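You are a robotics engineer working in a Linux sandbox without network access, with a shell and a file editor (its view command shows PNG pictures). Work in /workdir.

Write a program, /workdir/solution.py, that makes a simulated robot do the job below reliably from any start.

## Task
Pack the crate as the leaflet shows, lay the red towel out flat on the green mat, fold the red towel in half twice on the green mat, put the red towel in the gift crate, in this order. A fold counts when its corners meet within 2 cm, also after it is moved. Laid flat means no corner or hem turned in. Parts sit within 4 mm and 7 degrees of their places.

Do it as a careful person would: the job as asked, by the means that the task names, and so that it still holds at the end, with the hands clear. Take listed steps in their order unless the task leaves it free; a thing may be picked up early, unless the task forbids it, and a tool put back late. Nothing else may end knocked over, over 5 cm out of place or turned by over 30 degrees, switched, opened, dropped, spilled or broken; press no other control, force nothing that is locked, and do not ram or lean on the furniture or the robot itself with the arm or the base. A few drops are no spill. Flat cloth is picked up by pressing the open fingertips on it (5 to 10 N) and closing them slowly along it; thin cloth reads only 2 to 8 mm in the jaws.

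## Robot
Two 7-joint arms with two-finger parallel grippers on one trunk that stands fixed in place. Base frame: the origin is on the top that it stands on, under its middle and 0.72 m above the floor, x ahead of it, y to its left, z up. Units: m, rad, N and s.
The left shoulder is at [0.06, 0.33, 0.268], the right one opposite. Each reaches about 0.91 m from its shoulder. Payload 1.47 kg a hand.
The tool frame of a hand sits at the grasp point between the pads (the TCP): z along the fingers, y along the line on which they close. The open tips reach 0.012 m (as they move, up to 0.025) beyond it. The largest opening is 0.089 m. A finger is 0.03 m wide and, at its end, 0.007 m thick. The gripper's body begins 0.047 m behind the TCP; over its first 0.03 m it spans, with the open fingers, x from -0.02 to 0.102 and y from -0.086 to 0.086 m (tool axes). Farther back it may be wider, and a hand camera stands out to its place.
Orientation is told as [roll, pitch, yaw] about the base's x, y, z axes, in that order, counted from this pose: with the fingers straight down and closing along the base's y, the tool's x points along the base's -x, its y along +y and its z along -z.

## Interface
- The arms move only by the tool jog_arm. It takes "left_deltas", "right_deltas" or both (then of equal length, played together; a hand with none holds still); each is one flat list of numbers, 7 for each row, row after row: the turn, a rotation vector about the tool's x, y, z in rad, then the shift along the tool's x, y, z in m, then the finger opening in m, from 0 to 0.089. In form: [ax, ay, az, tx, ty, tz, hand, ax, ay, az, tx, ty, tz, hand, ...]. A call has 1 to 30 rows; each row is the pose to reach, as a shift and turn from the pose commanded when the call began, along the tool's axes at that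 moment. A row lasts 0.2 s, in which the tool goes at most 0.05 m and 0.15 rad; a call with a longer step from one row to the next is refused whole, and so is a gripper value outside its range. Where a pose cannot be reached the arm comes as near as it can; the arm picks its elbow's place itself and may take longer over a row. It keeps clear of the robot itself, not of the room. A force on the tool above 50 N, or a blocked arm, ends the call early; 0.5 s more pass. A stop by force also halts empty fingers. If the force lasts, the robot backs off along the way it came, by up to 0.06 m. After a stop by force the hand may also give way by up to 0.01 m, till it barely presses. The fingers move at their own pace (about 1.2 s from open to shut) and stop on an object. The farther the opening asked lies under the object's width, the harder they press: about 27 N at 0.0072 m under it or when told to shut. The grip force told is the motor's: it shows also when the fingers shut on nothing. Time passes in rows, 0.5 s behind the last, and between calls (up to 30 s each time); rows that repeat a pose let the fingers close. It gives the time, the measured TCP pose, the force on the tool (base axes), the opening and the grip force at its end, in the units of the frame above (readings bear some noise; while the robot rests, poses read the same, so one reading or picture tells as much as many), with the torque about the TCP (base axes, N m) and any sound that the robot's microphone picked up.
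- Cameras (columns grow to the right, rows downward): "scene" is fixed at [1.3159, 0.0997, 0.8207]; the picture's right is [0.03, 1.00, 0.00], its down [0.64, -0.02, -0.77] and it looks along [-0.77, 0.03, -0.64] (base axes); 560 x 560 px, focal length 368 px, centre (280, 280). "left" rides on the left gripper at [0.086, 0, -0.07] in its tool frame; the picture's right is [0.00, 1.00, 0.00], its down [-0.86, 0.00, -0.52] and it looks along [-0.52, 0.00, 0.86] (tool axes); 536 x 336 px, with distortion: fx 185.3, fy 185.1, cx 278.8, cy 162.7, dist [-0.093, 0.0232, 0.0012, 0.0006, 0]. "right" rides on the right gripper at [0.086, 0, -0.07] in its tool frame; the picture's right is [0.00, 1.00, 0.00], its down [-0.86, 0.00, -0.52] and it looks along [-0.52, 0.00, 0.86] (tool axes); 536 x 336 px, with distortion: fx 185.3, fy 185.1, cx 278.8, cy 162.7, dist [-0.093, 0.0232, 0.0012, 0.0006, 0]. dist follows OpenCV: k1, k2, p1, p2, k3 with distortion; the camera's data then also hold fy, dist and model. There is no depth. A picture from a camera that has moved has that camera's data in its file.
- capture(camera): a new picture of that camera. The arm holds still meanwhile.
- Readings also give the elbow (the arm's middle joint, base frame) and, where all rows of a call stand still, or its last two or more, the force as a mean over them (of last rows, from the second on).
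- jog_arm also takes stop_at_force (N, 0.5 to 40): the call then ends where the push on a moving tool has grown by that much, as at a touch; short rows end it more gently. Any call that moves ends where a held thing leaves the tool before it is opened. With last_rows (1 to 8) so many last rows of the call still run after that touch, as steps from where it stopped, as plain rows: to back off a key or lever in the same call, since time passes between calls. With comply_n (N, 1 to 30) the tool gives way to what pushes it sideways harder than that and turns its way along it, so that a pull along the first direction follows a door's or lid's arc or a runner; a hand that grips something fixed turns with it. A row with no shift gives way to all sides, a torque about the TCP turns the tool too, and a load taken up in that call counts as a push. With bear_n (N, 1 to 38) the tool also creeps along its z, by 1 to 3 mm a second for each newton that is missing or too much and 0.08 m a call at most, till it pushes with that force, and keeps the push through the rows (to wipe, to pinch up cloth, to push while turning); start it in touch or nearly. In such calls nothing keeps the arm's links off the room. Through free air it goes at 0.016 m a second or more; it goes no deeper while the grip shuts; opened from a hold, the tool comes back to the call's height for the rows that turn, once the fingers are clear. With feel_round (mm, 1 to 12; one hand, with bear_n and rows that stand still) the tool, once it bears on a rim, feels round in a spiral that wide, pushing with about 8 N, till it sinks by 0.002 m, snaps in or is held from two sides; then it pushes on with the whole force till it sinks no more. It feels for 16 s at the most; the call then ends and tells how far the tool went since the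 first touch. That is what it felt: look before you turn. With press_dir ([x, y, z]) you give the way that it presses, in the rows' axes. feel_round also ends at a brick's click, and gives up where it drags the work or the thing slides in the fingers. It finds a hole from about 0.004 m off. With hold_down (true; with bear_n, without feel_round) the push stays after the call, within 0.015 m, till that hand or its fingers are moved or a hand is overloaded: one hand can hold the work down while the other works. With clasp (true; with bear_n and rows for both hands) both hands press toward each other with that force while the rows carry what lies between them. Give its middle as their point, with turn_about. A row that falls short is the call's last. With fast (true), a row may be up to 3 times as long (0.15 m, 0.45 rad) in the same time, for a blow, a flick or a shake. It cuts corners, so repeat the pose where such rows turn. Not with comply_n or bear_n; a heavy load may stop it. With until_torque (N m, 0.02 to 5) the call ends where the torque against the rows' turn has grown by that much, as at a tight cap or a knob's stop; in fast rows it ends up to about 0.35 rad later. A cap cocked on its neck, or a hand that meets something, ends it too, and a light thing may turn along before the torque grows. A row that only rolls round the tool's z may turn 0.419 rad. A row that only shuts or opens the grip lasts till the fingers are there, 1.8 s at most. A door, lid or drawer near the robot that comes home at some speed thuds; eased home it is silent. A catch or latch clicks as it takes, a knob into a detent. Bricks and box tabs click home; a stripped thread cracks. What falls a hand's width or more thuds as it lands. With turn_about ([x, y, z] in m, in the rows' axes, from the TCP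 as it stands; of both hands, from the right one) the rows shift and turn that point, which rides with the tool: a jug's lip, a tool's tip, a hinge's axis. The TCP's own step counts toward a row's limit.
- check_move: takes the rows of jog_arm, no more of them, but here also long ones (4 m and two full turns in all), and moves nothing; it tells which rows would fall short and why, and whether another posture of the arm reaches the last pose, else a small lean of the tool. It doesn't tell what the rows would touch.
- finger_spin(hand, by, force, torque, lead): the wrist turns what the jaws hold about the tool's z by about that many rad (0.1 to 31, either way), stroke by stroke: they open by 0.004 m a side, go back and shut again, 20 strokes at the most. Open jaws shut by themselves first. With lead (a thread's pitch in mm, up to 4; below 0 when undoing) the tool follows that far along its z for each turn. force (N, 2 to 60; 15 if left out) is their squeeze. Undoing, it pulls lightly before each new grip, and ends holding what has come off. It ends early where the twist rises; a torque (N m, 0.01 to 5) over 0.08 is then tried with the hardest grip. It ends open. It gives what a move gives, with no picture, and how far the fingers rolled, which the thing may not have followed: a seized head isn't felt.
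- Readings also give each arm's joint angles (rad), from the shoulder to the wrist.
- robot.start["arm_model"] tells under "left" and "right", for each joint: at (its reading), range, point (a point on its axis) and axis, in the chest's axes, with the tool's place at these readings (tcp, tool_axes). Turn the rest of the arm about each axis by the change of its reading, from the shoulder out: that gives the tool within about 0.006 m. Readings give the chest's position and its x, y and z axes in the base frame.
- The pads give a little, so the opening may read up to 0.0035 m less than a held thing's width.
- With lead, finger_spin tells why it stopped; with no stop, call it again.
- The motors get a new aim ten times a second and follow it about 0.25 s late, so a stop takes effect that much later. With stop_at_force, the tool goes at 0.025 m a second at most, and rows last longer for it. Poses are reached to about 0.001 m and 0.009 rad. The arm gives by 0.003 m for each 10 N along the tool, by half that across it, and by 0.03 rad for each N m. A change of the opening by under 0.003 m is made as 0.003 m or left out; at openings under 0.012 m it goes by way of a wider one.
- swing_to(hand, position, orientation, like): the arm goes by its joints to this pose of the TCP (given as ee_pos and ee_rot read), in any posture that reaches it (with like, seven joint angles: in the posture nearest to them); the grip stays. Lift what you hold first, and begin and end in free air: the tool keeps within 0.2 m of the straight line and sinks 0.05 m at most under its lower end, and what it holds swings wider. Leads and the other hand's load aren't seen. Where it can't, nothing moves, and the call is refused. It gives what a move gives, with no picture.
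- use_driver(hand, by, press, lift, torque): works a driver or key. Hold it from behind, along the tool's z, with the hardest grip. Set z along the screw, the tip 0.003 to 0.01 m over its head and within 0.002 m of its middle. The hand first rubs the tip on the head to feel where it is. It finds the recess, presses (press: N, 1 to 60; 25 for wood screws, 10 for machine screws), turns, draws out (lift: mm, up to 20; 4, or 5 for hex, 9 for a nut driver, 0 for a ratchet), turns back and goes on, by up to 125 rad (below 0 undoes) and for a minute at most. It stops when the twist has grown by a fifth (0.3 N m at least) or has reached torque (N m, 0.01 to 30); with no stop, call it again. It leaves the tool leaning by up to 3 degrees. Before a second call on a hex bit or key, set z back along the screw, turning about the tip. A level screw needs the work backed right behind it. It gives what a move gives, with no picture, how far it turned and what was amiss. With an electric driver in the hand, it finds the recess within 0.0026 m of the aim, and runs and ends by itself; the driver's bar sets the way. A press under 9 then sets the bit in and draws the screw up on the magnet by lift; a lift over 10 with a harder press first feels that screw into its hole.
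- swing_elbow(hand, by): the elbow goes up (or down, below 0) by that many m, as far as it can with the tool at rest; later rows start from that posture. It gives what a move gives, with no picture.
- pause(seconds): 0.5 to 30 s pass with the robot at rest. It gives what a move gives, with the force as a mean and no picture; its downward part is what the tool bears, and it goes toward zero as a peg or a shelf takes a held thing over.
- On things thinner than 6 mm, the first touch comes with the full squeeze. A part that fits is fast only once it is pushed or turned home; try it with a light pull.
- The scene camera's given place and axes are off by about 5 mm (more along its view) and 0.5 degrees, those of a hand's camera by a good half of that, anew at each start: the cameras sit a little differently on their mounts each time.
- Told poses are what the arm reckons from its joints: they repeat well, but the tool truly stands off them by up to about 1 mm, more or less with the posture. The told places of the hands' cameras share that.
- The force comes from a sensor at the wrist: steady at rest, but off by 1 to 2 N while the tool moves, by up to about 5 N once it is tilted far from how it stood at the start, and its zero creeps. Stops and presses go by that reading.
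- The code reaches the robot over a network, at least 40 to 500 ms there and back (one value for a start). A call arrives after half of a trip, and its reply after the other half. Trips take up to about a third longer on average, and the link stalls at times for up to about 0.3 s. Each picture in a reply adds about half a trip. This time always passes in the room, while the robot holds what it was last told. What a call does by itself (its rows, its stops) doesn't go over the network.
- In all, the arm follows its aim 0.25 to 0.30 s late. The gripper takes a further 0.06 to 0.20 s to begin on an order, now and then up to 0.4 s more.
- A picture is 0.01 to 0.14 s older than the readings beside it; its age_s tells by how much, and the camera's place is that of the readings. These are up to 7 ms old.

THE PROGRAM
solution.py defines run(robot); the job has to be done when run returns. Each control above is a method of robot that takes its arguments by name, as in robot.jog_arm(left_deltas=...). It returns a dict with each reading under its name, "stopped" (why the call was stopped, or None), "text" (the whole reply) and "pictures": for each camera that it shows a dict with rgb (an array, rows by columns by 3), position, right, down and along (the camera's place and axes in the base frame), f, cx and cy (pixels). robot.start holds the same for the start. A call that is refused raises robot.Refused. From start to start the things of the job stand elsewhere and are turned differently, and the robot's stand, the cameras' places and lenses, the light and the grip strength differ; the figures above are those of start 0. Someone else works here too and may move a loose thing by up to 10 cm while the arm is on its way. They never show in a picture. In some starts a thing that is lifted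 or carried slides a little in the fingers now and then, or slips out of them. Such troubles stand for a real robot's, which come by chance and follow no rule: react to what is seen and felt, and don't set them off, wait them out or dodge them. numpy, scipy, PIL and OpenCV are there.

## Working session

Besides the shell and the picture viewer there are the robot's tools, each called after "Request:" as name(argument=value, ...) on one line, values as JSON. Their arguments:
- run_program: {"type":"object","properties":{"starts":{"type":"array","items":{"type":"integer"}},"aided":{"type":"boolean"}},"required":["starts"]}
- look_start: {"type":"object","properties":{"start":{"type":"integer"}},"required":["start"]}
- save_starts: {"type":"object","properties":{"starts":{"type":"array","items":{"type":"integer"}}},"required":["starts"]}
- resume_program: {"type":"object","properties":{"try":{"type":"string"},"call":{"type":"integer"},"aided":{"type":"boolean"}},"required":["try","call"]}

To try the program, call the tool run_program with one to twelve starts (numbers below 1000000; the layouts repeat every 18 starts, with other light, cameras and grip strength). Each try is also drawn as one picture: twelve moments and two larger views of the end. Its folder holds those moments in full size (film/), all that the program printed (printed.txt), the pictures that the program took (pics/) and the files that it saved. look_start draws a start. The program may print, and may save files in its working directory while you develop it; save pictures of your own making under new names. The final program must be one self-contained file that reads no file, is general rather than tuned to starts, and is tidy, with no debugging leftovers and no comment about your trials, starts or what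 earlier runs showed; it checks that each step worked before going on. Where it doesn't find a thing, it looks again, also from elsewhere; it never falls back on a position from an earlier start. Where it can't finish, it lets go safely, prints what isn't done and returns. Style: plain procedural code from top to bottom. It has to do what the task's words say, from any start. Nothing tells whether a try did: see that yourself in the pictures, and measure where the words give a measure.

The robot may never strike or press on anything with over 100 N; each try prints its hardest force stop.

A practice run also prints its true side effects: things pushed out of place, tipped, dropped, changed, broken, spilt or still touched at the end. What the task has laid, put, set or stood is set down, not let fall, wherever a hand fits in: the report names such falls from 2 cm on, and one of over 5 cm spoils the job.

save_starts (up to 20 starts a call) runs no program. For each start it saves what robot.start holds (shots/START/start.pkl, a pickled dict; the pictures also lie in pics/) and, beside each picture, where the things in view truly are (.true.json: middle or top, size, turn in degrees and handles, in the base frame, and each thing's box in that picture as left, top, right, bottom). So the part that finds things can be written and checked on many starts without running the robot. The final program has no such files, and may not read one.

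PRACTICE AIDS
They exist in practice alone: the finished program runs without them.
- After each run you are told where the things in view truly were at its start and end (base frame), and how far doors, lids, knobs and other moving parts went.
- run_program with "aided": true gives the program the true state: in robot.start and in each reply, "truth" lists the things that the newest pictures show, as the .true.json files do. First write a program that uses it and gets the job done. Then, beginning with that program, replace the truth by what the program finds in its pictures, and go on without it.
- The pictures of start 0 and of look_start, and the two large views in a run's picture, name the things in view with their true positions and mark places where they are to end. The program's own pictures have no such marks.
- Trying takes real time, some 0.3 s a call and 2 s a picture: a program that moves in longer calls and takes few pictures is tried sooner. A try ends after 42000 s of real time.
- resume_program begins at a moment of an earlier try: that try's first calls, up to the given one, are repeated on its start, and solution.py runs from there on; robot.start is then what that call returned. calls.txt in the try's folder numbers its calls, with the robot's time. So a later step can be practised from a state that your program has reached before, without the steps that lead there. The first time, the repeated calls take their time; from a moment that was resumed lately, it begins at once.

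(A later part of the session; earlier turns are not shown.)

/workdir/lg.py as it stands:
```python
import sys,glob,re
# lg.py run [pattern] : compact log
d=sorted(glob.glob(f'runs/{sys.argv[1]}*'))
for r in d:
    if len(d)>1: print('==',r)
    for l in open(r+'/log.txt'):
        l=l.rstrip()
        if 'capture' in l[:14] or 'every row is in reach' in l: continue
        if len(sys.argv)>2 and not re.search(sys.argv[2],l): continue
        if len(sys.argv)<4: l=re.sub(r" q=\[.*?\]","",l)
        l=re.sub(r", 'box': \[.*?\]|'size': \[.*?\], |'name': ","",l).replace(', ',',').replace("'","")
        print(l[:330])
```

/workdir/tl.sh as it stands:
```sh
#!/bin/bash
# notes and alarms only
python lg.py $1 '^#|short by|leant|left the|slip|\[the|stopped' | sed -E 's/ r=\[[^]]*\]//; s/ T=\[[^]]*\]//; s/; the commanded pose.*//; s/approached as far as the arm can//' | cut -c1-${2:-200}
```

```bash
cd /workdir; for s in 4 5 6 8; do echo "=== $s"; ./tl.sh 074_start$s 200 | grep -v "force on the tool ch\|# crate\|# mat" | uniq; done
```

```text
=== 4
# map ((-116,-1,3) (4,-52,1) (-154,-4,38) (-226,45,1),0.23,0.06)
# gathered left (-204,46,2) 0.0023 21.1
# lowest (-178,20,417) 0.45015157417030105 ((-161,-26,607) (-180,28,410) (-230,12,515) (-161,14,873),0.14,0.876)
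# taut 0.44630786653278837 ((-54,174,185) (-286,-74,364) (-163,30,229) (1,269,365),0.23,0.401)
# laid ((-71,154,1) (-132,-228,22) (-153,-24,1) (143,105,22),0.49,0.054)
# map ((-69,162,1) (-81,-214,-2) (-147,-27,1) (156,159,1),0.54,0.037)
# row 14 1 (-53,-183,2) (-41,147,2)
# gathered left (-41,147,2) 0.0023 27.8
# gathered right (-53,-183,2) 0.0023 28.0
# taut 0.37028994968036605 ((76,258,314) (-210,-15,319) (-222,-11,128) (64,253,107),0.1,0.356)
# laid ((180,-42,2) (-216,-40,7) (-221,152,1) (175,161,11),0.8,0.032)
# map ((180,-47,3) (-216,-47,3) (-222,153,1) (175,161,11),0.87,0.018)
# spread (-19,42,0) [0.3935 0.2386] 0.997 [0.0032 0.0042 0.0012 0.0056]
# smoothed left (170,-105,0) ((180,-47,3) (-216,-47,3) (-222,153,1) (175,161,11),0.87,0.018)
# smoothed right (-207,-116,0) ((180,-47,3) (-218,-52,3) (-222,153,1) (175,161,11),0.87,0.014)
# map ((180,-47,3) (-218,-52,3) (-222,153,1) (175,161,11),0.87,0.014)
# spread (-20,42,0) [0.3932 0.239 ] 1.0 [0.0043 0.0051 0.0096 0.0043]
# smoothed left (171,-106,0) ((180,-47,3) (-218,-52,3) (-222,153,1) (175,161,11),0.87,0.014)
# smoothed right (-206,-117,0) ((180,-47,3) (-218,-52,3) (-222,153,1) (175,161,11),0.87,0.014)
# map ((180,-47,3) (-218,-52,3) (-222,153,1) (175,161,11),0.87,0.014)
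# spread (-19,42,0) [0.3921 0.2377] 1.0 [0.0051 0.004  0.0027 0.0033]
# nearer (-185,27,2) (-199,140,2)
# gathered right (-185,27,2) 0.0023 28.1
# map ((152,-26,2) (-213,-141,21) (-255,-6,-2) (66,157,10),0.67,0.035)
# row 13 1 (-212,-25,2) (67,127,2)
# gathered left (67,127,2) 0.0023 19.1
# gathered right (-212,-25,2) 0.0023 21.9
# taut 0.3344450798069841 ((118,146,107) (-214,-15,106) (-231,-8,321) (93,150,318),0.12,0.355)
# laid ((107,186,1) (-236,-8,1) (-134,-187,1) (187,-10,7),0.85,0.028)
# FAILED Trouble(the towel could not be laid flat) [(run,6),(lay_out,1447)]
=== 5
# map ((-64,-11,1) (4,-87,1) (-120,-24,34) (-183,40,1),0.23,0.061)
# gathered left (-167,34,2) 0.0023 17.9
# lowest (-190,53,424) 0.4451601747869157 ((-199,27,613) (-190,62,411) (-112,-45,518) (-169,11,875),0.14,0.878)
# taut 0.4408050955161871 ((-23,155,184) (-281,-71,323) (-168,35,232) (-6,263,361),0.22,0.384)
# laid ((-61,167,1) (-149,-210,-2) (-144,-33,1) (139,98,15),0.5,0.038)
# map ((-49,190,-2) (-104,-189,-2) (-136,-37,1) (173,159,1),0.55,0.034)
# row 14 1 (-75,-162,2) (-25,166,2)
# gathered left (-25,166,2) 0.0023 27.8
# gathered right (-75,-162,2) 0.0023 28.0
# taut 0.3626684232135189 ((74,254,329) (-209,-7,321) (-203,-23,110) (71,252,113),0.13,0.359)
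# laid ((180,-45,1) (-207,-40,3) (-217,165,1) (179,156,13),0.82,0.029)
# map ((180,-48,1) (-211,-43,3) (-217,165,1) (179,156,13),0.87,0.018)
# spread (-18,44,0) [0.3968 0.2425] 1.0 [0.0091 0.0044 0.0026 0.0034]
# smoothed left (167,-104,0) ((182,-53,2) (-209,-42,3) (-217,165,1) (179,156,13),0.87,0.018)
# smoothed right (-210,-107,0) ((182,-53,2) (-210,-43,3) (-217,165,1) (179,156,13),0.87,0.018)
# map ((182,-53,2) (-210,-43,3) (-217,165,1) (179,156,13),0.87,0.018)
# spread (-18,44,0) [0.3957 0.2412] 1.0 [0.0091 0.0054 0.0026 0.0024]
# smoothed left (168,-104,0) ((182,-53,3) (-209,-44,3) (-217,165,1) (179,156,13),0.87,0.018)
# smoothed right (-209,-107,0) ((182,-53,3) (-209,-44,3) (-217,165,1) (179,156,13),0.87,0.018)
# map ((182,-53,3) (-209,-44,3) (-217,165,1) (179,156,13),0.87,0.018)
# spread (-18,44,0) [0.397  0.2436] 1.0 [0.0081 0.0034 0.0027 0.0063]
# nearer (-186,28,2) (-194,149,2)
# gathered right (-186,28,2) 0.0023 21.8
# map ((161,-100,3) (-214,-146,11) (-254,6,3) (70,156,12),0.78,0.027)
# row 14 1 (-253,-18,2) (70,128,2)
# gathered left (70,128,2) 0.0023 27.8
# gathered right (-253,-18,2) 0.0033 18.1
# taut 0.36261448470538793 ((147,129,110) (-211,-21,127) (-187,-7,332) (144,146,316),0.12,0.362)
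# laid ((183,161,1) (-210,155,1) (-188,-55,7) (173,-43,2),0.82,0.034)
# FAILED Trouble(the towel could not be laid flat) [(run,6),(lay_out,1447)]
=== 6
# map ((52,60,5) (123,-24,1) (-21,37,38) (-75,96,1),0.23,0.062)
# gathered left (-69,87,2) 0.0032 22.3
# lowest (-222,45,443) 0.42877546739752614 ((-191,11,614) (-224,45,437) (-115,-1,551) (-180,12,862),0.15,0.878)
# taut 0.4244016996266373 ((-6,110,206) (-290,-78,358) (-136,35,244) (-10,259,353),0.28,0.395)
# laid ((-39,122,1) (-137,-231,16) (-113,-27,1) (133,95,9),0.38,0.05)
# map ((-37,140,1) (-57,-151,1) (-93,-21,1) (119,117,25),0.36,0.048)
# gathered left (-74,-25,2) 0.0032 28.2
# lowest (-238,-5,418) 0.33978191360655186 ((-132,0,592) (-152,-69,576) (-152,25,756) (-223,-12,425),0.15,0.759)
# taut 0.3246315148771129 ((-151,83,248) (-43,216,206) (-83,171,380) (-270,-65,393),0.22,0.402)
# laid ((-91,4,5) (27,147,1) (61,8,38) (-124,-211,50),0.31,0.058)
# map ((-90,4,6) (28,146,1) (93,5,12) (-66,-204,-2),0.34,0.056)
# gathered left (39,159,2) 0.0028 28.4
# lowest (-160,59,427) 0.44194162213083343 ((-143,-14,525) (-165,14,869) (-234,56,667) (-161,55,422),0.1,0.881)
# taut 0.4383355284511543 ((-259,173,240) (-4,264,362) (-10,127,228) (-280,-65,366),0.41,0.39)
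# laid ((-174,48,4) (139,100,18) (35,58,13) (-127,-217,20),0.48,0.046)
# map ((-174,55,6) (161,139,36) (38,81,18) (-62,-192,19),0.58,0.039)
# row 13 0 (-136,-14,2) (144,103,2)
# gathered left (144,103,2) 0.0028 17.8
173 jog_a t=374.8 (7) r n=1 p=[0.3773,0.2623,0.031] F=[0.1,-0.2,0.7] w=0.0112 g=0.5  [stopped in row 1 (right hand): the held thing left the tool
# gathered right (-136,-14,2) 0.0024 27.5
# taut 0.3427371469444846 ((-208,10,292) (81,154,317) (122,178,191) (-186,-9,148),0.12,0.356)
# laid ((-124,-145,8) (203,36,35) (174,102,3) (-183,-19,7),0.63,0.038)
# map ((-124,-144,7) (197,39,36) (172,101,3) (-183,-19,8),0.64,0.039)
# spread (24,-20,0) [0.3688 0.1986] 0.957 [0.02   0.0026 0.0166 0.0043]
# row 13 1 (-159,-36,2) (134,94,2)
# gathered left (134,94,2) 0.0024 28.3
# gathered right (-159,-36,2) 0.0024 27.8
# taut 0.3505578141238272 ((-194,-1,113) (132,141,95) (129,170,338) (-194,2,322),0.09,0.358)
# laid ((-213,5,6) (114,203,18) (224,9,9) (-96,-168,3),0.87,0.034)
# map ((-213,5,6) (114,203,17) (254,-15,6) (-93,-165,9),0.89,0.02)
# spread (17,4,0) [0.3872 0.2482] 0.974 [0.0075 0.0056 0.0221 0.005 ]
# smoothed left (256,-38,0) ((-213,5,6) (114,203,17) (260,-23,2) (-93,-165,9),0.89,0.02)
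# smoothed right (-77,-218,0) ((-212,-4,4) (113,202,18) (260,-21,4) (-56,-227,0),0.97,0.021)
# FAILED Trouble(the towel could not be laid flat) [(run,6),(lay_out,1447)]
=== 8
# map ((5,-2,2) (76,-75,1) (-67,-54,40) (-121,-4,1),0.21,0.064)
# gathered left (-103,-7,2) 0.0023 21.6
# lowest (-141,44,432) 0.4348620743567584 ((-202,26,640) (-141,47,426) (-224,-74,537) (-185,13,884),0.14,0.887)
# taut 0.42959065511686795 ((-111,180,214) (-284,-74,352) (-174,91,169) (-22,250,344),0.22,0.388)
# laid ((-57,122,1) (-132,-229,10) (-165,35,1) (115,87,7),0.5,0.049)
# map ((-49,125,1) (-76,-226,-2) (-164,34,1) (124,98,37),0.55,0.04)
85 jog_a t=178.1 (4) l n=1 p=[0.1928,0.1728,0.0325] F=[-0.2,-0.1,0.2] w=0.0101 g=0.0  [stopped in row 1 (left hand): the held thing left the tool
# gathered left (-68,-203,2) 0.002 22.3
# lowest (-186,-49,416) 0.4575361933683364 ((-191,71,505) (-170,13,889) (-151,22,645) (-199,-36,409),0.15,0.892)
# taut 0.4443033665176311 ((-206,81,219) (-9,257,358) (-107,179,180) (-282,-73,363),0.21,0.398)
# laid ((-152,-5,7) (132,91,15) (-77,153,4) (-132,-225,18),0.52,0.051)
# map ((-148,-4,7) (158,119,43) (-77,153,5) (-102,-188,-2),0.55,0.046)
# gathered left (-71,-192,2) 0.0031 21.5
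# lowest (-155,14,434) 0.3707619122158917 ((-163,-22,686) (-160,4,436) (-200,29,510) (-177,-1,808),0.12,0.843)
# taut 0.4548080665674894 ((-73,107,383) (-286,-78,384) (-189,91,189) (11,274,343),0.24,0.407)
# laid ((66,-52,34) (-130,-228,40) (-185,8,1) (151,112,1),0.46,0.055)
# map ((63,-50,31) (-129,-205,14) (-185,8,1) (168,109,8),0.51,0.04)
# row 8 1 (-149,-11,2) (20,46,2)
# gathered left (20,46,2) 0.0027 15.4
# gathered right (-149,-11,2) 0.0023 22.0
# taut 0.19315482762431818 ((41,130,41) (-230,18,120) (-210,-11,321) (3,140,208),0.14,0.357)
# laid ((-59,209,1) (-236,-17,1) (-76,-146,3) (-38,37,19),0.62,0.043)
# map ((-59,209,1) (-237,-16,1) (-74,-148,3) (-40,33,6),0.63,0.042)
# spread (-56,23,0) [0.2423 0.2969] 0.939 [0.007  0.0097 0.0231 0.0185]
# row 8 -1 (-90,-127,2) (10,7,2)
# gathered left (10,7,2) 0.0 17.5
# TROUBLE the left hand did not get hold of the towel ((-59,209,1) (-237,-16,1) (-74,-148,3) (-28,23,5),0.63,0.04)
# map ((-59,209,1) (-237,-16,1) (-74,-148,3) (-28,23,5),0.63,0.04)
# spread (-51,24,0) [0.2386 0.2952] 0.928 [0.0058 0.0075 0.0186 0.0241]
# row 8 0 (-79,-93,2) (16,56,2)
# gathered left (16,56,2) 0.0023 15.2
# gathered right (-79,-93,2) 0.0023 21.8
# TROUBLE the towel does not hang from both hands ((-17,219,127) (-210,16,177) (-208,-23,241) (-87,166,338),0.18,0.357)
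# FAILED Trouble(the towel could not be laid flat) [(run,6),(lay_out,1447)]
```

```bash
cd /workdir; cat src/a_motion.py; cat src/f_fold.py; cat dev/h.py; cat solution.py
```

```text
"""Packs the gift crate, lays the towel flat, folds it twice and puts it into the crate."""
import cv2
import numpy as np
from scipy import ndimage
from scipy.optimize import least_squares
from scipy.spatial.transform import Rotation
from scipy.special import expit

UP = np.array([0.0, 0.0, 1.0])
DOWN_POSE = np.diag([-1.0, 1.0, -1.0])      # tool axes at roll = pitch = yaw = 0
CAMERA_AT = np.array([0.086, 0.0, -0.07])   # hand camera, in the tool frame
CAMERA_AXES = np.array([[0, 1, 0], [-0.8558, 0, -0.5173], [-0.5173, 0, 0.8558]]).T
HANDS = ("left", "right")
OPEN = 0.089
WRIST = 0.247          # how far the wrist lies behind the grasp point
SAFE_HEIGHT = 0.34     # of a hand that passes over the leaflet

state = {}      # the robot, its last readings, the openings asked and what was found so far


class Trouble(Exception):
    """A step could not be finished."""


# ---------------------------------------------------------------- geometry

def turn(vector):
    return cv2.Rodrigues(np.asarray(vector, float))[0]


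def turn_between(a, b):
    """Rotation vector, in base axes, that takes the axes a to the axes b."""
    return Rotation.from_matrix(b @ a.T).as_rotvec()


def along(angle):
    return np.array([np.cos(angle), np.sin(angle), 0.0])


def heading(vector):
    return np.arctan2(vector[1], vector[0])


def norm(vector):
    return float(np.linalg.norm(vector))


def unit(vector):
    return vector / max(norm(vector), 1e-9)


def wrap(angle, period=2 * np.pi):
    return (angle + period / 2) % period - period / 2


def at_height(point, z):
    return np.array([point[0], point[1], z])


def tool_axes(yaw, lean=(0, 0, 0)):
    """Fingers down at that yaw, then tipped toward the level vector lean by its length."""
    return turn(np.cross(lean, UP)) @ turn(yaw * UP) @ DOWN_POSE


def yaw_and_lean(axes):
    fingers = axes[:, 2]
    lean = unit(at_height(fingers, 0)) * np.arccos(np.clip(-fingers[2], -1, 1))
    return heading(-(turn(np.cross(UP, lean)) @ axes)[:, 0]), lean


# ---------------------------------------------------------------- moving the arms

def pose(hand):
    now = state["now"]
    axes = Rotation.from_euler("xyz", now[hand + "_ee_rot"]).as_matrix() @ DOWN_POSE
    return np.array(now[hand + "_ee_pos"]), axes


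def aim(hand):
    return state["aim"].get(hand) or pose(hand)


def opening(hand):
    return state["now"][hand + "_gripper_width"]


def grip_force(hand):
    return state["now"][hand + "_grip_force"]


def force(hand):
    return np.array(state["now"][hand + "_force"])


def wrench(hand):
    return np.array([state["now"][hand + "_force"], state["now"][hand + "_ft_torque"]])


def shoulder(hand):
    return state["shoulder"][hand]


def wrist_reach(hand, place, axes):
    return norm(place - WRIST * axes[:, 2] - shoulder(hand))


def cramped(hand, place, axes):
    """Whether a pose brings the wrist so near the shoulder that the elbow has to swing down."""
    return wrist_reach(hand, place, axes) < 0.2


def deltas(hand, rows):
    """Rows of (place, axes, opening) in the form that the arm takes; turns may pass half a round."""
    (here, axes), flat, last = aim(hand), [], np.zeros(3)
    for place, row_axes, width in rows:
        twist = axes.T @ turn_between(axes, row_axes)
        last = min(twist, twist - 2 * np.pi * unit(twist), key=lambda other: norm(other - last))
        flat += [*last, *(axes.T @ (place - here)), width]
    return {hand + "_deltas": [float(value) for value in flat]}


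def play(paths, **options):
    """Runs rows of (place, axes[, opening]) for one or both hands; tells whether it was stopped."""
    if any(cramped(hand, *row[:2]) and not cramped(hand, *aim(hand)) for hand in paths for row in paths[hand]):
        raise Trouble("a hand would come too near its own base")
    count = max(len(rows) for rows in paths.values())
    for first in range(0, count, 30):
        orders = {}
        for hand, rows in paths.items():
            part = []
            for row in (rows + rows[-1:] * count)[first:min(first + 30, count)]:
                if len(row) > 2:
                    state["asked"][hand] = row[2]
                part.append((*row[:2], state["asked"][hand]))
            orders.update(deltas(hand, part))
            state["aim"][hand] = part[-1][:2]
        state["now"] = state["robot"].jog_arm(**orders, **options)
        for hand in paths:
            follow_aim(hand, bool(state["now"]["stopped"] or "bear_n" in options))
        if state["now"]["stopped"] or "out of reach" in state["now"]["text"]:
            return True
    return False


def follow_aim(hand, lost):
    """Keeps track of the commanded pose, which the readings only show in coarse steps."""
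    (place, axes), (true_place, true_axes) = aim(hand), pose(hand)
    shift, twist = true_place - place, turn_between(axes, true_axes)
    lost = lost or norm(shift) > 0.01 or norm(twist) > 0.06
    share = 1.0 if lost else 0.2 if norm(force(hand)) < 1.5 else 0.0
    state["aim"][hand] = place + share * shift, turn(share * twist) @ axes


def line(start, end, step=0.04, count=None):
    shift, twist = end[0] - start[0], turn_between(start[1], end[1])
    count = count or int(max(norm(shift) / step, norm(twist) / 0.13)) + 1
    return [(start[0] + shift * k / count, turn(twist * k / count) @ start[1])
            for k in range(1, count + 1)]


def polar(hand, place, axes):
    """A pose about the shoulder. The yaw is counted so that the last joint never meets its stop."""
    out = place - shoulder(hand)
    bearing = heading(out)
    yaw, lean = yaw_and_lean(axes)
    return np.r_[norm(out[:2]), bearing, place[2], (yaw - bearing) % (2 * np.pi),
                 (turn(-bearing * UP) @ lean)[:2]]


def arc(hand, start, end, step=0.04):
    """Rows that lead round the arm's own base instead of past it."""
    a, b = polar(hand, *start), polar(hand, *end)
    wrist = np.pi - state["sense"][hand] * state["now"][hand + "_joint angles"][6]
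    a[3] = wrist + wrap(a[3] - wrist)
    for count in range(1, 300):
        rows = []
        for k in range(count + 1):
            reach, bearing, z, yaw, lean_x, lean_y = a + (b - a) * k / count
            rows.append((at_height(shoulder(hand) + reach * along(bearing), z),
                         tool_axes(yaw + bearing, turn(bearing * UP) @ [lean_x, lean_y, 0])))
        if all(norm(q[0] - p[0]) < step and norm(turn_between(p[1], q[1])) < 0.13
               for p, q in zip(rows, rows[1:])):
            return rows[1:]


def move(hand, place, axes=None, width=None, step=0.04, **options):
    if width is not None:
        state["asked"][hand] = width
    start = aim(hand)
    return play({hand: line(start, (place, start[1] if axes is None else axes), step)}, **options)


def travel(hand, place, axes, height, width=None):
    """Up to a clear height, round the base, and down to the place."""
    if width is not None:
        state["asked"][hand] = width
    mend_posture(hand)
    start = aim(hand)
    lifted = (at_height(start[0], max(height, start[0][2])), start[1])
    above = (at_height(place, max(height, place[2])), axes)
    rows = line(start, lifted) if height > start[0][2] + 0.002 else []
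    rows += arc(hand, lifted, above)
    rows += line(above, (place, axes)) if above[0][2] > place[2] + 0.002 else []
    if play({hand: rows}):
        raise Trouble(f"the {hand} arm could not go where it was sent")
    raise_elbow(hand)


def descend(hand, z, touch, step=0.005):
    """Straight down to z, or till the push has grown by touch; tells whether it met something."""
    place, axes = aim(hand)
    touched = move(hand, at_height(place, z), step=step, stop_at_force=touch)
    if touched:
        place, axes = line((place, axes), pose(hand), count=2)[0]
        state["aim"][hand] = at_height(place, pose(hand)[0][2]), axes
    return touched


def rise(hand, z):
    move(hand, at_height(aim(hand)[0], max(z, aim(hand)[0][2])))


def set_fingers(hand, width):
    play({hand: [(*aim(hand), width)]})


def can_reach(hand, place, axes):
    rows = arc(hand, aim(hand), (at_height(place, max(place[2], 0.15)), axes))
    rows = rows[::-1][::len(rows) // 10 + 1][::-1] + [(place, axes)]
    orders = deltas(hand, [(*row, state["asked"][hand]) for row in rows])
    return "short" not in state["robot"].check_move(**orders)["text"]


def wrist_turn(hand, place, yaw):
    """How far a yaw at that place turns the wrist from the middle of its range."""
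    return abs(wrap(yaw - heading(place - shoulder(hand)) - np.pi))


def raise_elbow(hand):
    """Brings an elbow that has swung out sideways back over the line from shoulder to wrist."""
    place, axes = pose(hand)
    sideways = np.cross(UP, unit(at_height(place - WRIST * axes[:, 2] - shoulder(hand), 0)))
    if abs((np.array(state["now"][hand + "_elbow"]) - shoulder(hand)) @ sideways) > 0.06:
        state["now"] = state["robot"].swing_elbow(hand=hand, by=0.3)
        follow_aim(hand, True)


def mend_posture(hand):
    """Turns back an upper arm that has swung round its shoulder: from there the elbow would sink."""
    if abs(state["now"][hand + "_joint angles"][2]) < np.pi / 2:
        return
    out = at_height(aim(hand)[0] - shoulder(hand), 0)
    rise(hand, 0.2)
    move(hand, aim(hand)[0] + max(0.0, 0.34 - norm(out)) * unit(out))
    now, joints = state["now"], state["now"][hand + "_joint angles"]
    like = [float(state["sense"][hand] * heading(out)), 0.0, 0.0, joints[3], 0.0, joints[5], joints[6]]
    try:
        state["now"] = state["robot"].swing_to(hand=hand, position=list(now[hand + "_ee_pos"]),
                                               orientation=list(now[hand + "_ee_rot"]), like=like)
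    except state["robot"].Refused:
        return
    follow_aim(hand, True)
# ---------------------------------------------------------------- folding it and putting it away

def drape(direction, path):
    """Lifts the line that the hands hold, so that the two halves hang together, and trails them down.

    The hands turn till their line has that direction. Each step of the path gives the place of its
    middle on the mat, how each hand leans, and the speed.
    """
    held = {hand: aim(hand) for hand in HANDS}
    half = at_height(held["left"][0] - held["right"][0], 0) / 2
    twist = turn(wrap(heading(direction) - heading(half)) * UP)
    for number, (middle, leans, step) in enumerate(path):
        carry({hand: (on_mat(*middle) + side * twist @ half, turn(np.cross(lean, UP)) @ twist @ held[hand][1])
               for hand, side, lean in zip(HANDS, (1, -1), leans)}, step)
        if number == 1:
            state["now"] = state["robot"].pause(seconds=1.5)
            note("hangs", corners())
    let_go(width=0.028)
    stand_by("right")


def measure_fold(size):
    """The frame of the folded towel; too large an outline tells that its corners have not met."""
    cells, cloth, _ = towel_map(-0.1)
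    frame = middle, _, sides = frame_of(cells, cloth)
    note("folded", mm(middle), sides - size, round(cloth.sum() * MAP_CELL ** 2 / sides.prod(), 3), corner_gaps(cells, cloth), spread())
    if np.abs(sides - size).max() > 0.03:
        raise Trouble("the corners of the fold do not meet")
    return frame


def fold_once(middle, axes, sides):
    """Folds the short hems onto each other; they end toward the left."""
    for hand, side in zip(HANDS, (1, -1)):
        pinch(hand, middle + side * (sides[1] / 2 - 0.025) * axes[1], axes[1], 0.042)
    aside, ahead = (NO_LEAN, way(0.6, 0)), (way(-0.3, 0),) * 2      # the right wrist keeps off the left arm
    drape(way(0, 1), (((-0.01, 0.016, 0.12), (NO_LEAN, way(0.3, 0)), 0.03), ((0.0, 0.016, 0.24), aside, 0.03),
                      ((0.02, 0.016, 0.22), aside, 0.03), ((-0.03, 0.016, 0.17), (NO_LEAN, way(0.4, 0)), 0.015),
                      ((-0.18, 0.016, 0.04), ahead, 0.02)))
    return measure_fold(TOWEL / (2, 1))


def fold_again(middle, axes, sides):
    """Folds the long hems onto each other; the four corners end on the near left.

    Fingers only pick up the top layer, so at the open end that layer is first pushed back.
    """
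    middle = middle - 0.004 * axes[1]       # the half that ends below has the longer way round the bend
    open_end, fold = (middle + side * sides[0] / 2 * axes[0] for side in (1, -1))
    gather("left", open_end - 0.044 * axes[0], axes[1], 0.06, end=0.02, drift=-axes[0])
    pinch("left", open_end - 0.026 * axes[0], axes[0], 0.05, lean=-0.25 * axes[0])
    pinch("right", fold + 0.011 * axes[0], -axes[0], 0.05)
    drape(way(1, 0), [((-0.125, v, z), (way(0, lean),) * 2, step) for v, z, lean, step in (
        (0.02, 0.12, 0.0, 0.03), (-0.07, 0.19, 0.0, 0.03), (-0.08, 0.16, 0.0, 0.03), (-0.04, 0.115, 0.1, 0.015),
        (0.055, 0.04, 0.3, 0.02))])
    return measure_fold(TOWEL / 2)


def stow(middle, axes, sides):
    """Carries the folded towel by its four corners and trails it down into the crate's large compartment."""
    centre = at_height(shifted(state["crate"], 0, (SIDE_GROOVES_Y + HALF_DEPTH) / 2), 0)
    twist = turn(wrap(state["crate"][2] - heading(axes[0]), np.pi) * UP)
    tip, inward = (sides[0] * axes[0] - sides[1] * axes[1]) / 2, unit(axes[1] - axes[0])
    pinch("left", middle + tip + 0.028 * inward, inward, OPEN)
    hand_axes, length = aim("left")[1], 2 * norm(tip)
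    carry({"left": (at_height(middle - 0.4 * tip, length + 0.06), hand_axes)}, 0.02)
    start = centre - 1.08 * twist @ tip
    travel("left", at_height(start, length + 0.07), twist @ hand_axes, 0.0)
    state["now"] = state["robot"].pause(seconds=1.0)
    carry({"left": (at_height(start, length), twist @ hand_axes)}, 0.015)
    end = centre + twist @ (tip + 0.028 * inward)
    carry({"left": (at_height(end, 0.04), twist @ hand_axes)}, 0.012)
    let_go(["left"], 0.03)
    note("stowed", corners(), spread())
    move("left", at_height(end - 0.016 * twist @ inward, 0.09), width=0.0)
    descend("left", 0.025, 3.0, step=0.003)
    rise("left", 0.2)
    note("patted", corners(), spread())
"dev harness: builds the solution from src/ and logs each call"
import glob,time,numpy as np,pickle
np.set_printoptions(precision=4,suppress=True,linewidth=170)
LOG=[]
class Spy:
    def __init__(s,robot): s.r=robot; s.Refused=robot.Refused; s.start=robot.start; s.truth=robot.start.get('truth'); s.f=open('log.txt','a'); s.n=0
    def __getattr__(s,name):
        def call(**kw):
            t=time.time(); s.n+=1
            try: r=getattr(s.r,name)(**kw)
            except s.r.Refused as e:
                print(s.n,name,'REFUSED',e,file=s.f,flush=True); raise
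            if 'truth' in r: s.truth=r['truth']
            if name=='capture': print(s.n,name,kw,file=s.f,flush=True); return r
            if name=='check_move': print(s.n,name,r['text'],file=s.f,flush=True); return r
            extra=[l for l in r['text'].split('\n') if not l.startswith(('time_s','left_','right_','chest','left joints','right joints'))]
            hs=[h for h in('left','right') if h+'_deltas' in kw or kw.get('hand')==h] or ['left','right']
            o={k:v for k,v in kw.items() if 'deltas' not in k and k not in('like','position','orientation','hand')}
            for h in hs:
                print(f"{s.n} {name[:5]} t={r['time_s']} ({time.time()-t:.0f}) {h[0]} n={len(kw.get(h+'_deltas',[]))//7} p={r[h+'_ee_pos']} r={r[h+'_ee_rot']} F={r[h+'_force']} T={r[h+'_ft_torque']} w={r[h+'_gripper_width']} g={r[h+'_grip_force']} q={np.round(r[h+'_joint angles'],2).tolist()}",o or '',extra or '',file=s.f,flush=True)
            return r
        return call
    def note(s,*a): print('#',*a,file=s.f,flush=True)
def source(): return '\n\n'.join(open(f).read() for f in sorted(glob.glob('/workdir/src/*.py')))
exec(compile(source(),'src','exec'),globals())
def init(robot):
    spy=Spy(robot); st=robot.start
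    state.update(robot=spy,now=st,aim={},places={},chance=np.random.default_rng(0),mount={h:np.zeros(6) for h in HANDS},gains={h:np.ones(3) for h in HANDS},asked={h:(min(OPEN,st[h+'_gripper_width']) if st[h+'_grip_force']<3 else 0.0) for h in HANDS},
        shoulder={'left':np.array([.06,.33,.268]),'right':np.array([.06,-.33,.268])})
    mod=pickle.load(open('/workdir/shots/0/start.pkl','rb'))['arm_model']
    state['sense']={h:np.sign(np.dot(mod[h]['axis'][6],mod[h]['tool_axes'][2])) for h in HANDS}
    return spy
def note(*a): state['robot'].note(*a)
def thing(name): return [t for t in state['robot'].truth if t['name']==name]
s_=np.sqrt(.5); U=np.array([-s_,s_,0]); V=np.array([s_,s_,0]); MAT=np.array([0.29,0.368,0.003])
def M(u,v,z=0.): return MAT+u*U+v*V+z*UP
def toM(p): d=np.array(p)-MAT; return np.array([d@U,d@V,d[2]])
rad=np.radians
def corners():
    t=thing('red towel')
    return (' '.join('(%d,%d,%d)'%tuple(np.round(toM(c)*1e3)) for c in t[0]['own_corners']),t[0]['lies_open'],t[0]['top_z']) if t else None
def packed(robot):
    r=init(robot); state.update(pickle.load(open('/workdir/dev/state0.pkl','rb')))
    state['mat']=np.array([0.29,0.368,rad(135)]); state['hanging']=M(-0.15,0.05); return r
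def shot(c='scene'):
    state['robot'].capture(camera=c); note('towel',corners())
def bare(robot):
    r=init(robot); state['mat']=np.array([0.29,0.368,rad(135)]); state['hanging']=M(-0.15,0.02)
    P=look_round({'right':[40]}); park('right'); P+=look_round({'left':[15]}); balance_colours(P); return r
def guarded(f):
    def run(robot):
        try: f(robot)
        except Exception as e:
            import traceback; note('FAILED',repr(e),[(x.name,x.lineno) for x in traceback.extract_tb(e.__traceback__)][1:5])
    return run

def mm(p): return '(%d,%d,%d)'%tuple(np.round(toM(p)*1e3))
def stroke(hand,a,b,axes,gap):
    off=-0.025*axes[:,2]+(gap+0.007*abs(axes[2,1])+0.015*abs(axes[2,0]))*UP
    move(hand,a+off+0.05*UP,axes,0.0); move(hand,a+off,step=0.015)
    move(hand,b+off,step=0.01); move(hand,b+off-0.04*axes[:,2]); shot(hand)
def resumed(robot):
    r=packed(robot); state['mount']['left'][:]=0; state['gains']={h:np.ones(3) for h in HANDS}; return r
def tilt(axes,lean): return turn(np.cross(lean,UP))@axes
def ext(w): return np.interp(w,[0.015,0.03,0.045,0.06,0.075,0.089],[0.025,0.0247,0.0235,0.0212,0.0172,0.0121])
def spread():
    c=np.array(thing('red towel')[0]['own_corners']); return round(1e3*max(norm(a-b) for a in c for b in c))
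def sweep(hand,middle,axes,span,end=0.0,shift=np.zeros(3),press=7):
    tips=lambda w,z: at_height(middle+(span-w)/2*shift,z)-ext(w)*axes[:,2]
    travel(hand,tips(span,0.03),axes,0.12,span); descend(hand,0.015,3,step=0.0015)
    z=(aim(hand)[0]+ext(span)*axes[:,2])[2]
    ws=np.r_[[span]*3,np.linspace(span,end,int((span-end)/0.005)+1)[1:],[end]*2]
    play({hand:[(tips(w,z),axes,w) for w in ws]},bear_n=press); note('swept',hand,opening(hand),force(hand),state['now'][hand+'_grip_force'])
    rise(hand,0.045)
def variant():
    "pops the next line of dev/queue.txt"
    L=open('/workdir/dev/queue.txt').read().split('\n'); open('/workdir/dev/queue.txt','w').write('\n'.join(L[1:])); note('variant',L[0]); return L[0]

import os,re
START=int(re.findall(r'start(\d+)',os.getcwd())[-1]) if 'start' in os.getcwd() else -1
KEEP=('mount','gains','mat','crate','hanging')
def keep(): os.makedirs('/workdir/dev/cal',exist_ok=True); pickle.dump({k:state[k] for k in KEEP},open(f'/workdir/dev/cal/{START}.pkl','wb'))
def resumed(robot):
    r=init(robot); state.update(pickle.load(open(f'/workdir/dev/cal/{START}.pkl','rb'))); return r
def bare(robot):
    r=init(robot); P=survey(robot.start); measure_crate('left',spot_crate(P))
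    state['mat']=fit([p for p in P if p['hand']=='left'],mat_outline(),'green',state['mat'],(4,2.5))[0]
    state['hanging']=on_mat(-0.15,0.02); note('mat',state['mat']); keep(); state['P']=P; return r
import sys; sys.path.insert(0,'/workdir')
from dev.h import *
@guarded
def run(robot):
    r=bare(robot)
    f=frame_of(*lay_out()); note('FLAT',mm(f[0]),f[2],corners())
    stow(*fold_again(*fold_once(*f)))
    travel('left',*viewpoint(M(0.385,0.06,0.25),rad(-135),0.35),0.12,OPEN); shot('left')
```

```bash
cd /workdir/dev; cat rows.py; python rows.py '074_start[136]' 0 6
```

```text
from maps import *
state['shoulder']={'left':np.array([.06,.33,.268]),'right':np.array([.06,-.33,.268])}
def draw(s,f,C=0.002,ru=0.3,rv=0.24):
    setup(s); pic=load(f); P,im=rect(pic,C,ru,rv)
    cells=grid(on_mat(0,0.02),0.4,MAP_CELL)+0.005*UP; cloth=cloth_on(pic,cells); F=flowers_on(cells,cloth,pic); R=sorted(flower_rows(F),key=len,reverse=True)
    px=lambda p:(int(round((ru-(p-on_mat(0,0.02))@way(1,0))/C)),int(round((rv-(p-on_mat(0,0.02))@way(0,1))/C)))
    for r in R[:3]:
        if len(r)>5: cv2.polylines(im,[np.array([px(p) for p in r])],False,(0,200,255),1,cv2.LINE_AA)
    row,side=best_row(F)
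    if len(row):
        cv2.polylines(im,[np.array([px(p) for p in row])],False,(255,0,0),1,cv2.LINE_AA)
        for g in row_grips(row,side): cv2.circle(im,px(g),4,(255,0,0),2)
    return im,f"{[len(r) for r in R[:2]]} {len(row)},{side}"
if __name__=='__main__':
    ims=[];labs=[]; a=int(sys.argv[2]) if len(sys.argv)>2 else 0; cols=int(sys.argv[3]) if len(sys.argv)>3 else 5
    L=[x for x in maps(sys.argv[1]) if len(sys.argv)<5 or re.search(sys.argv[4],x[2])]; print(len(L))
    for s,f,n in L[a:a+25]:
        m=re.search(r"', ([01]\.\d+)",n); im,t=draw(s,f)
        ims.append(im); labs.append(f"{f.split('/')[3][:3]}_{s}:{os.path.basename(f)[:3]} {m.group(1) if m else ''} {t}")
    mont(ims,cols,'/workdir/viz/a.png',labs)
18
```

View /workdir/viz/a.png

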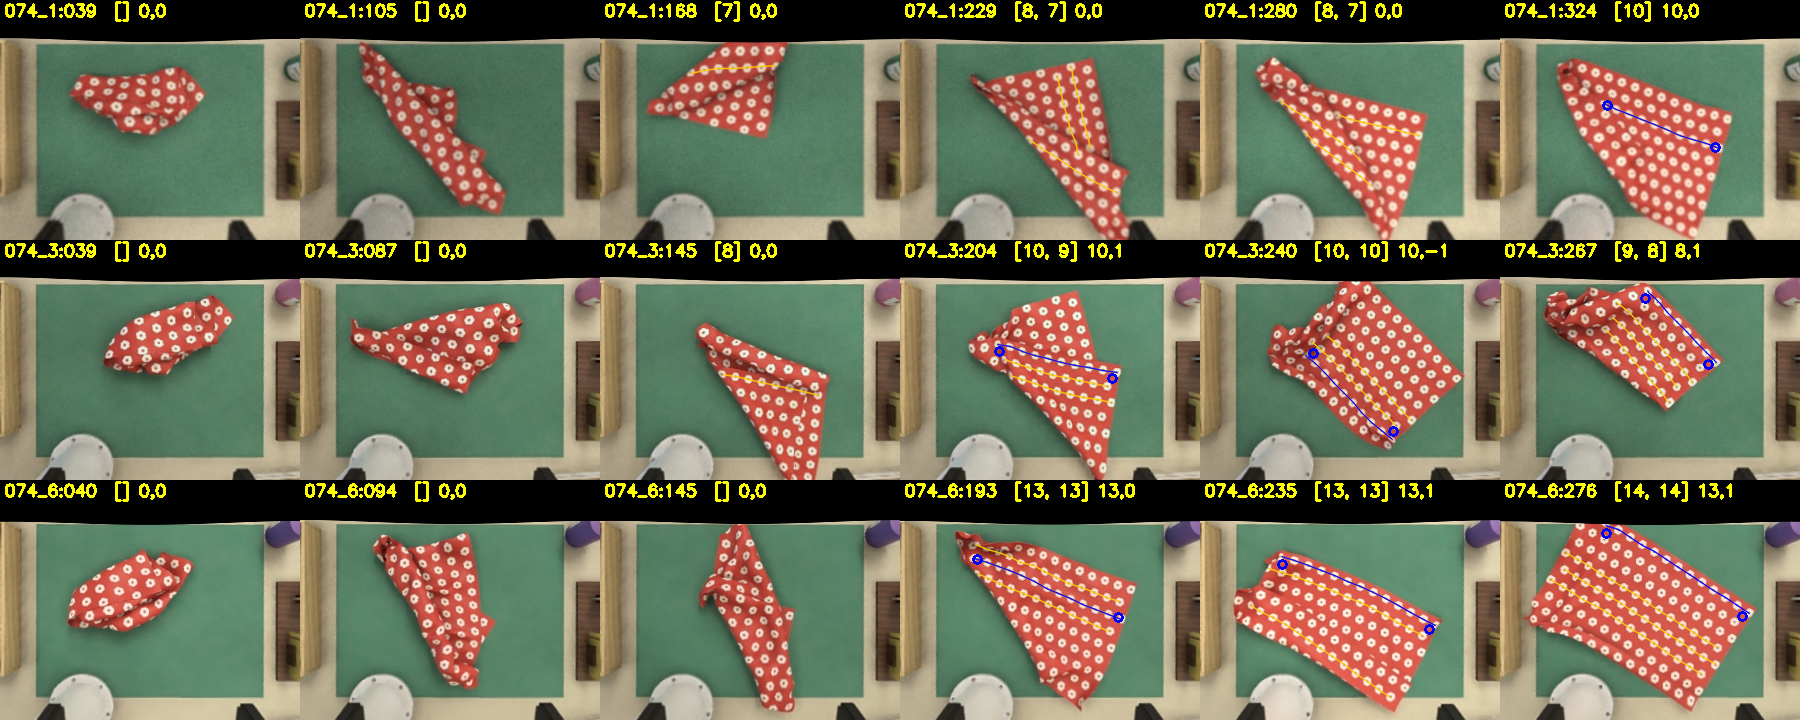

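```bash
cd /workdir/dev; python rows.py '074_start[458]' 0 6
```

```text
18
```

View /workdir/viz/a.png

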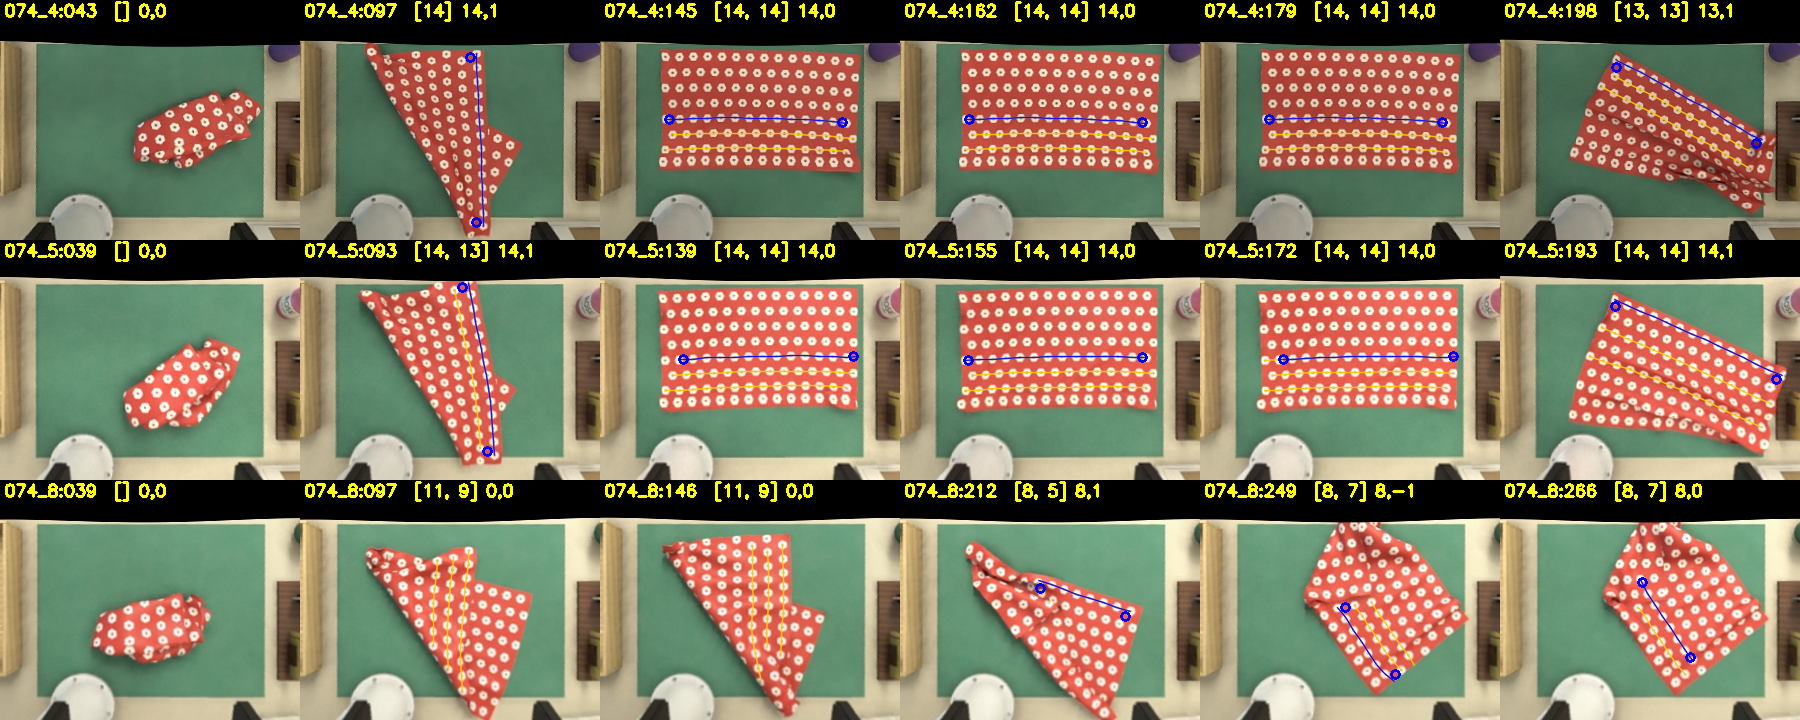

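```bash
cd /workdir; ls runs | tr '\n' ' ' | sed 's/_start/s/g'; for r in 035 036 037; do echo; echo == $r; cat runs/${r}_start4/solution.py | head -50; ./tl.sh ${r}_start4 170 | grep -v "force on the tool ch" | tail -12; done
```

```text
002s7 003s0 004s0 005s0 006s0 007s4 008s0 009s0 010s0 011s0 012s0 013s0 013s1 013s2 013s3 014s0 015s0 016s1 016s14 016s29 016s3 016s7 016s9 017s14 017s3 017s7 018s0 019s0 020s0 021s0 022s0 023s0 024s0 025s1 025s2 025s3 025s4 025s5 025s6 026s0 027s0 027s2 027s4 028s0 028s2 028s4 029s0 029s2 030s0 030s2 030s4 031s2 032s4 033s4 034s4 035s4 036s4 037s4 038s4 039s4 040s4 041s4 042s4 043s4 044s4 045s4 046s4 047s4 048s4 049s4 050s4 051s4 052s4 053s2 054s2 054s4 054s5 055s2 055s4 055s5 056s4 057s4 058s4 059s4 060s4 061s5 062s5 063s2 063s4 063s5 064s5 065s5 066s5 067s5 068s1 068s2 068s4 068s5 069s1 069s2 069s4 069s5 070s1 070s2 070s3 070s4 071s1 071s2 071s3 071s4 071s6 071s8 072s1 073s1 073s2 074s1 074s3 074s4 074s5 074s6 074s8 
== 035
import sys; sys.path.insert(0,'/workdir')
from dev.h import *
@guarded
def run(robot):
    r=packed(robot); state['mount']['left'][:]=0; state['gains']={h:np.ones(3) for h in HANDS}
    move('left',M(0.17,0.04,0.14))
    cells,cloth=towel_map('left',M(0.0,0.04)); note('first',corners())
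    P=peaks(cells,cloth); note([mm(p[0]) for p in P])
    r.pause(seconds=10); shot('left')
    travel('left',M(0.14,0.03,0.05),tool_axes(rad(45),-0.4*V),0.12,OPEN); shot('left')
    travel('right',M(-0.14,-0.2,0.1),tool_axes(rad(45+180)),0.12,OPEN); shot('right')
# first ((187,153,1) (-208,153,1) (-182,-111,19) (162,-86,24),0.95,0.027)
# [(191,160,2),(-185,-114,2),(-204,156,2)]
# towel ((187,153,1) (-208,153,1) (-182,-111,19) (162,-86,24),0.95,0.027)
# towel ((187,153,1) (-208,153,1) (-182,-111,19) (162,-86,24),0.95,0.027)
# towel ((187,153,1) (-208,153,1) (-182,-111,19) (162,-86,24),0.95,0.027)

== 036
import sys; sys.path.insert(0,'/workdir')
from dev.h import *
def stroke(hand,a,b,axes,gap):
    off=-0.025*axes[:,2]+(gap+0.007*abs(axes[2,1])+0.015*abs(axes[2,0]))*UP
    move(hand,a+off+0.05*UP,axes,0.0); move(hand,a+off,step=0.015)
    move(hand,b+off,step=0.01); note('F',force(hand)); move(hand,b+off-0.04*axes[:,2]); shot(hand)
@guarded
def run(robot):
    r=packed(robot); state['mount']['left'][:]=0; state['gains']={h:np.ones(3) for h in HANDS}
    travel('left',M(0.14,0.03,0.15),along_hem('left',(0,-0.3)),0.12,0.0)
    stroke('left',M(0.13,-0.05),M(0.21,-0.115),along_hem('left',(0.1,-0.6)),0.005)
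    move('left',M(0.17,0.04,0.14))
    travel('right',M(-0.14,-0.05,0.1),along_hem('right'),0.12,0.0)
    stroke('right',M(-0.14,-0.06),M(-0.215,-0.135),along_hem('right'),0.005)
    stand_by('right')
    cells,cloth=towel_map('left',M(0.0,0.04)); note('end',corners())
# F [0.4 0.  0.1]
# towel ((187,153,1) (-208,153,1) (-182,-111,19) (167,-99,25),0.96,0.028)
# F [0.  0.2 0.1]
# towel ((187,153,1) (-208,153,1) (-206,-121,8) (167,-99,25),0.98,0.028)
# end ((187,153,1) (-208,153,1) (-206,-121,8) (167,-99,25),0.98,0.028)

== 037
import sys; sys.path.insert(0,'/workdir')
from dev.h import *
@guarded
def run(robot):
    r=resumed(robot)
    travel('left',M(0.14,0.03,0.15),along_hem('left',(0,-0.3)),0.12,0.0)
    stroke('left',M(0.13,-0.064),M(0.195,-0.129),along_hem('left',(0.1,-0.7)),0.004)
    move('left',M(0.17,0.04,0.14))
    cells,cloth=towel_map('left',M(0.0,0.04)); note('flat',corners())
    pinch('left',M(0.187,0.016),-U,V,inset=0.015); shot('left')
    move('left',M(0.03,0.016,0.15),step=0.02); shot()
    move('left',M(-0.1,0.016,0.11),step=0.02); shot()
    move('left',M(-0.185,0.016,0.04),step=0.02); shot()
    set_fingers('left',0.025); move('left',M(-0.225,0.016,0.038),step=0.01); rise('left',0.15)
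    cells,cloth=towel_map('left',M(-0.1,0.02)); note('end',corners())
# towel ((187,153,1) (-208,153,1) (-206,-121,8) (173,-114,19),0.98,0.022)
# flat ((187,153,1) (-208,153,1) (-206,-121,8) (173,-114,19),0.98,0.022)
# pinched left (187,16,0) 0.0023 27.6
# towel ((202,146,1) (-195,151,1) (-194,-117,8) (187,-107,16),0.94,0.038)
# towel ((65,33,45) (-195,151,1) (-194,-117,8) (68,18,62),0.66,0.141)
# towel ((-58,44,6) (-195,151,1) (-194,-117,8) (-78,23,30),0.49,0.104)
# towel ((-107,122,11) (-195,151,1) (-194,-117,8) (-129,21,17),0.45,0.034)
# end ((-215,153,5) (-195,151,1) (-194,-117,8) (-129,26,3),0.49,0.039)
```

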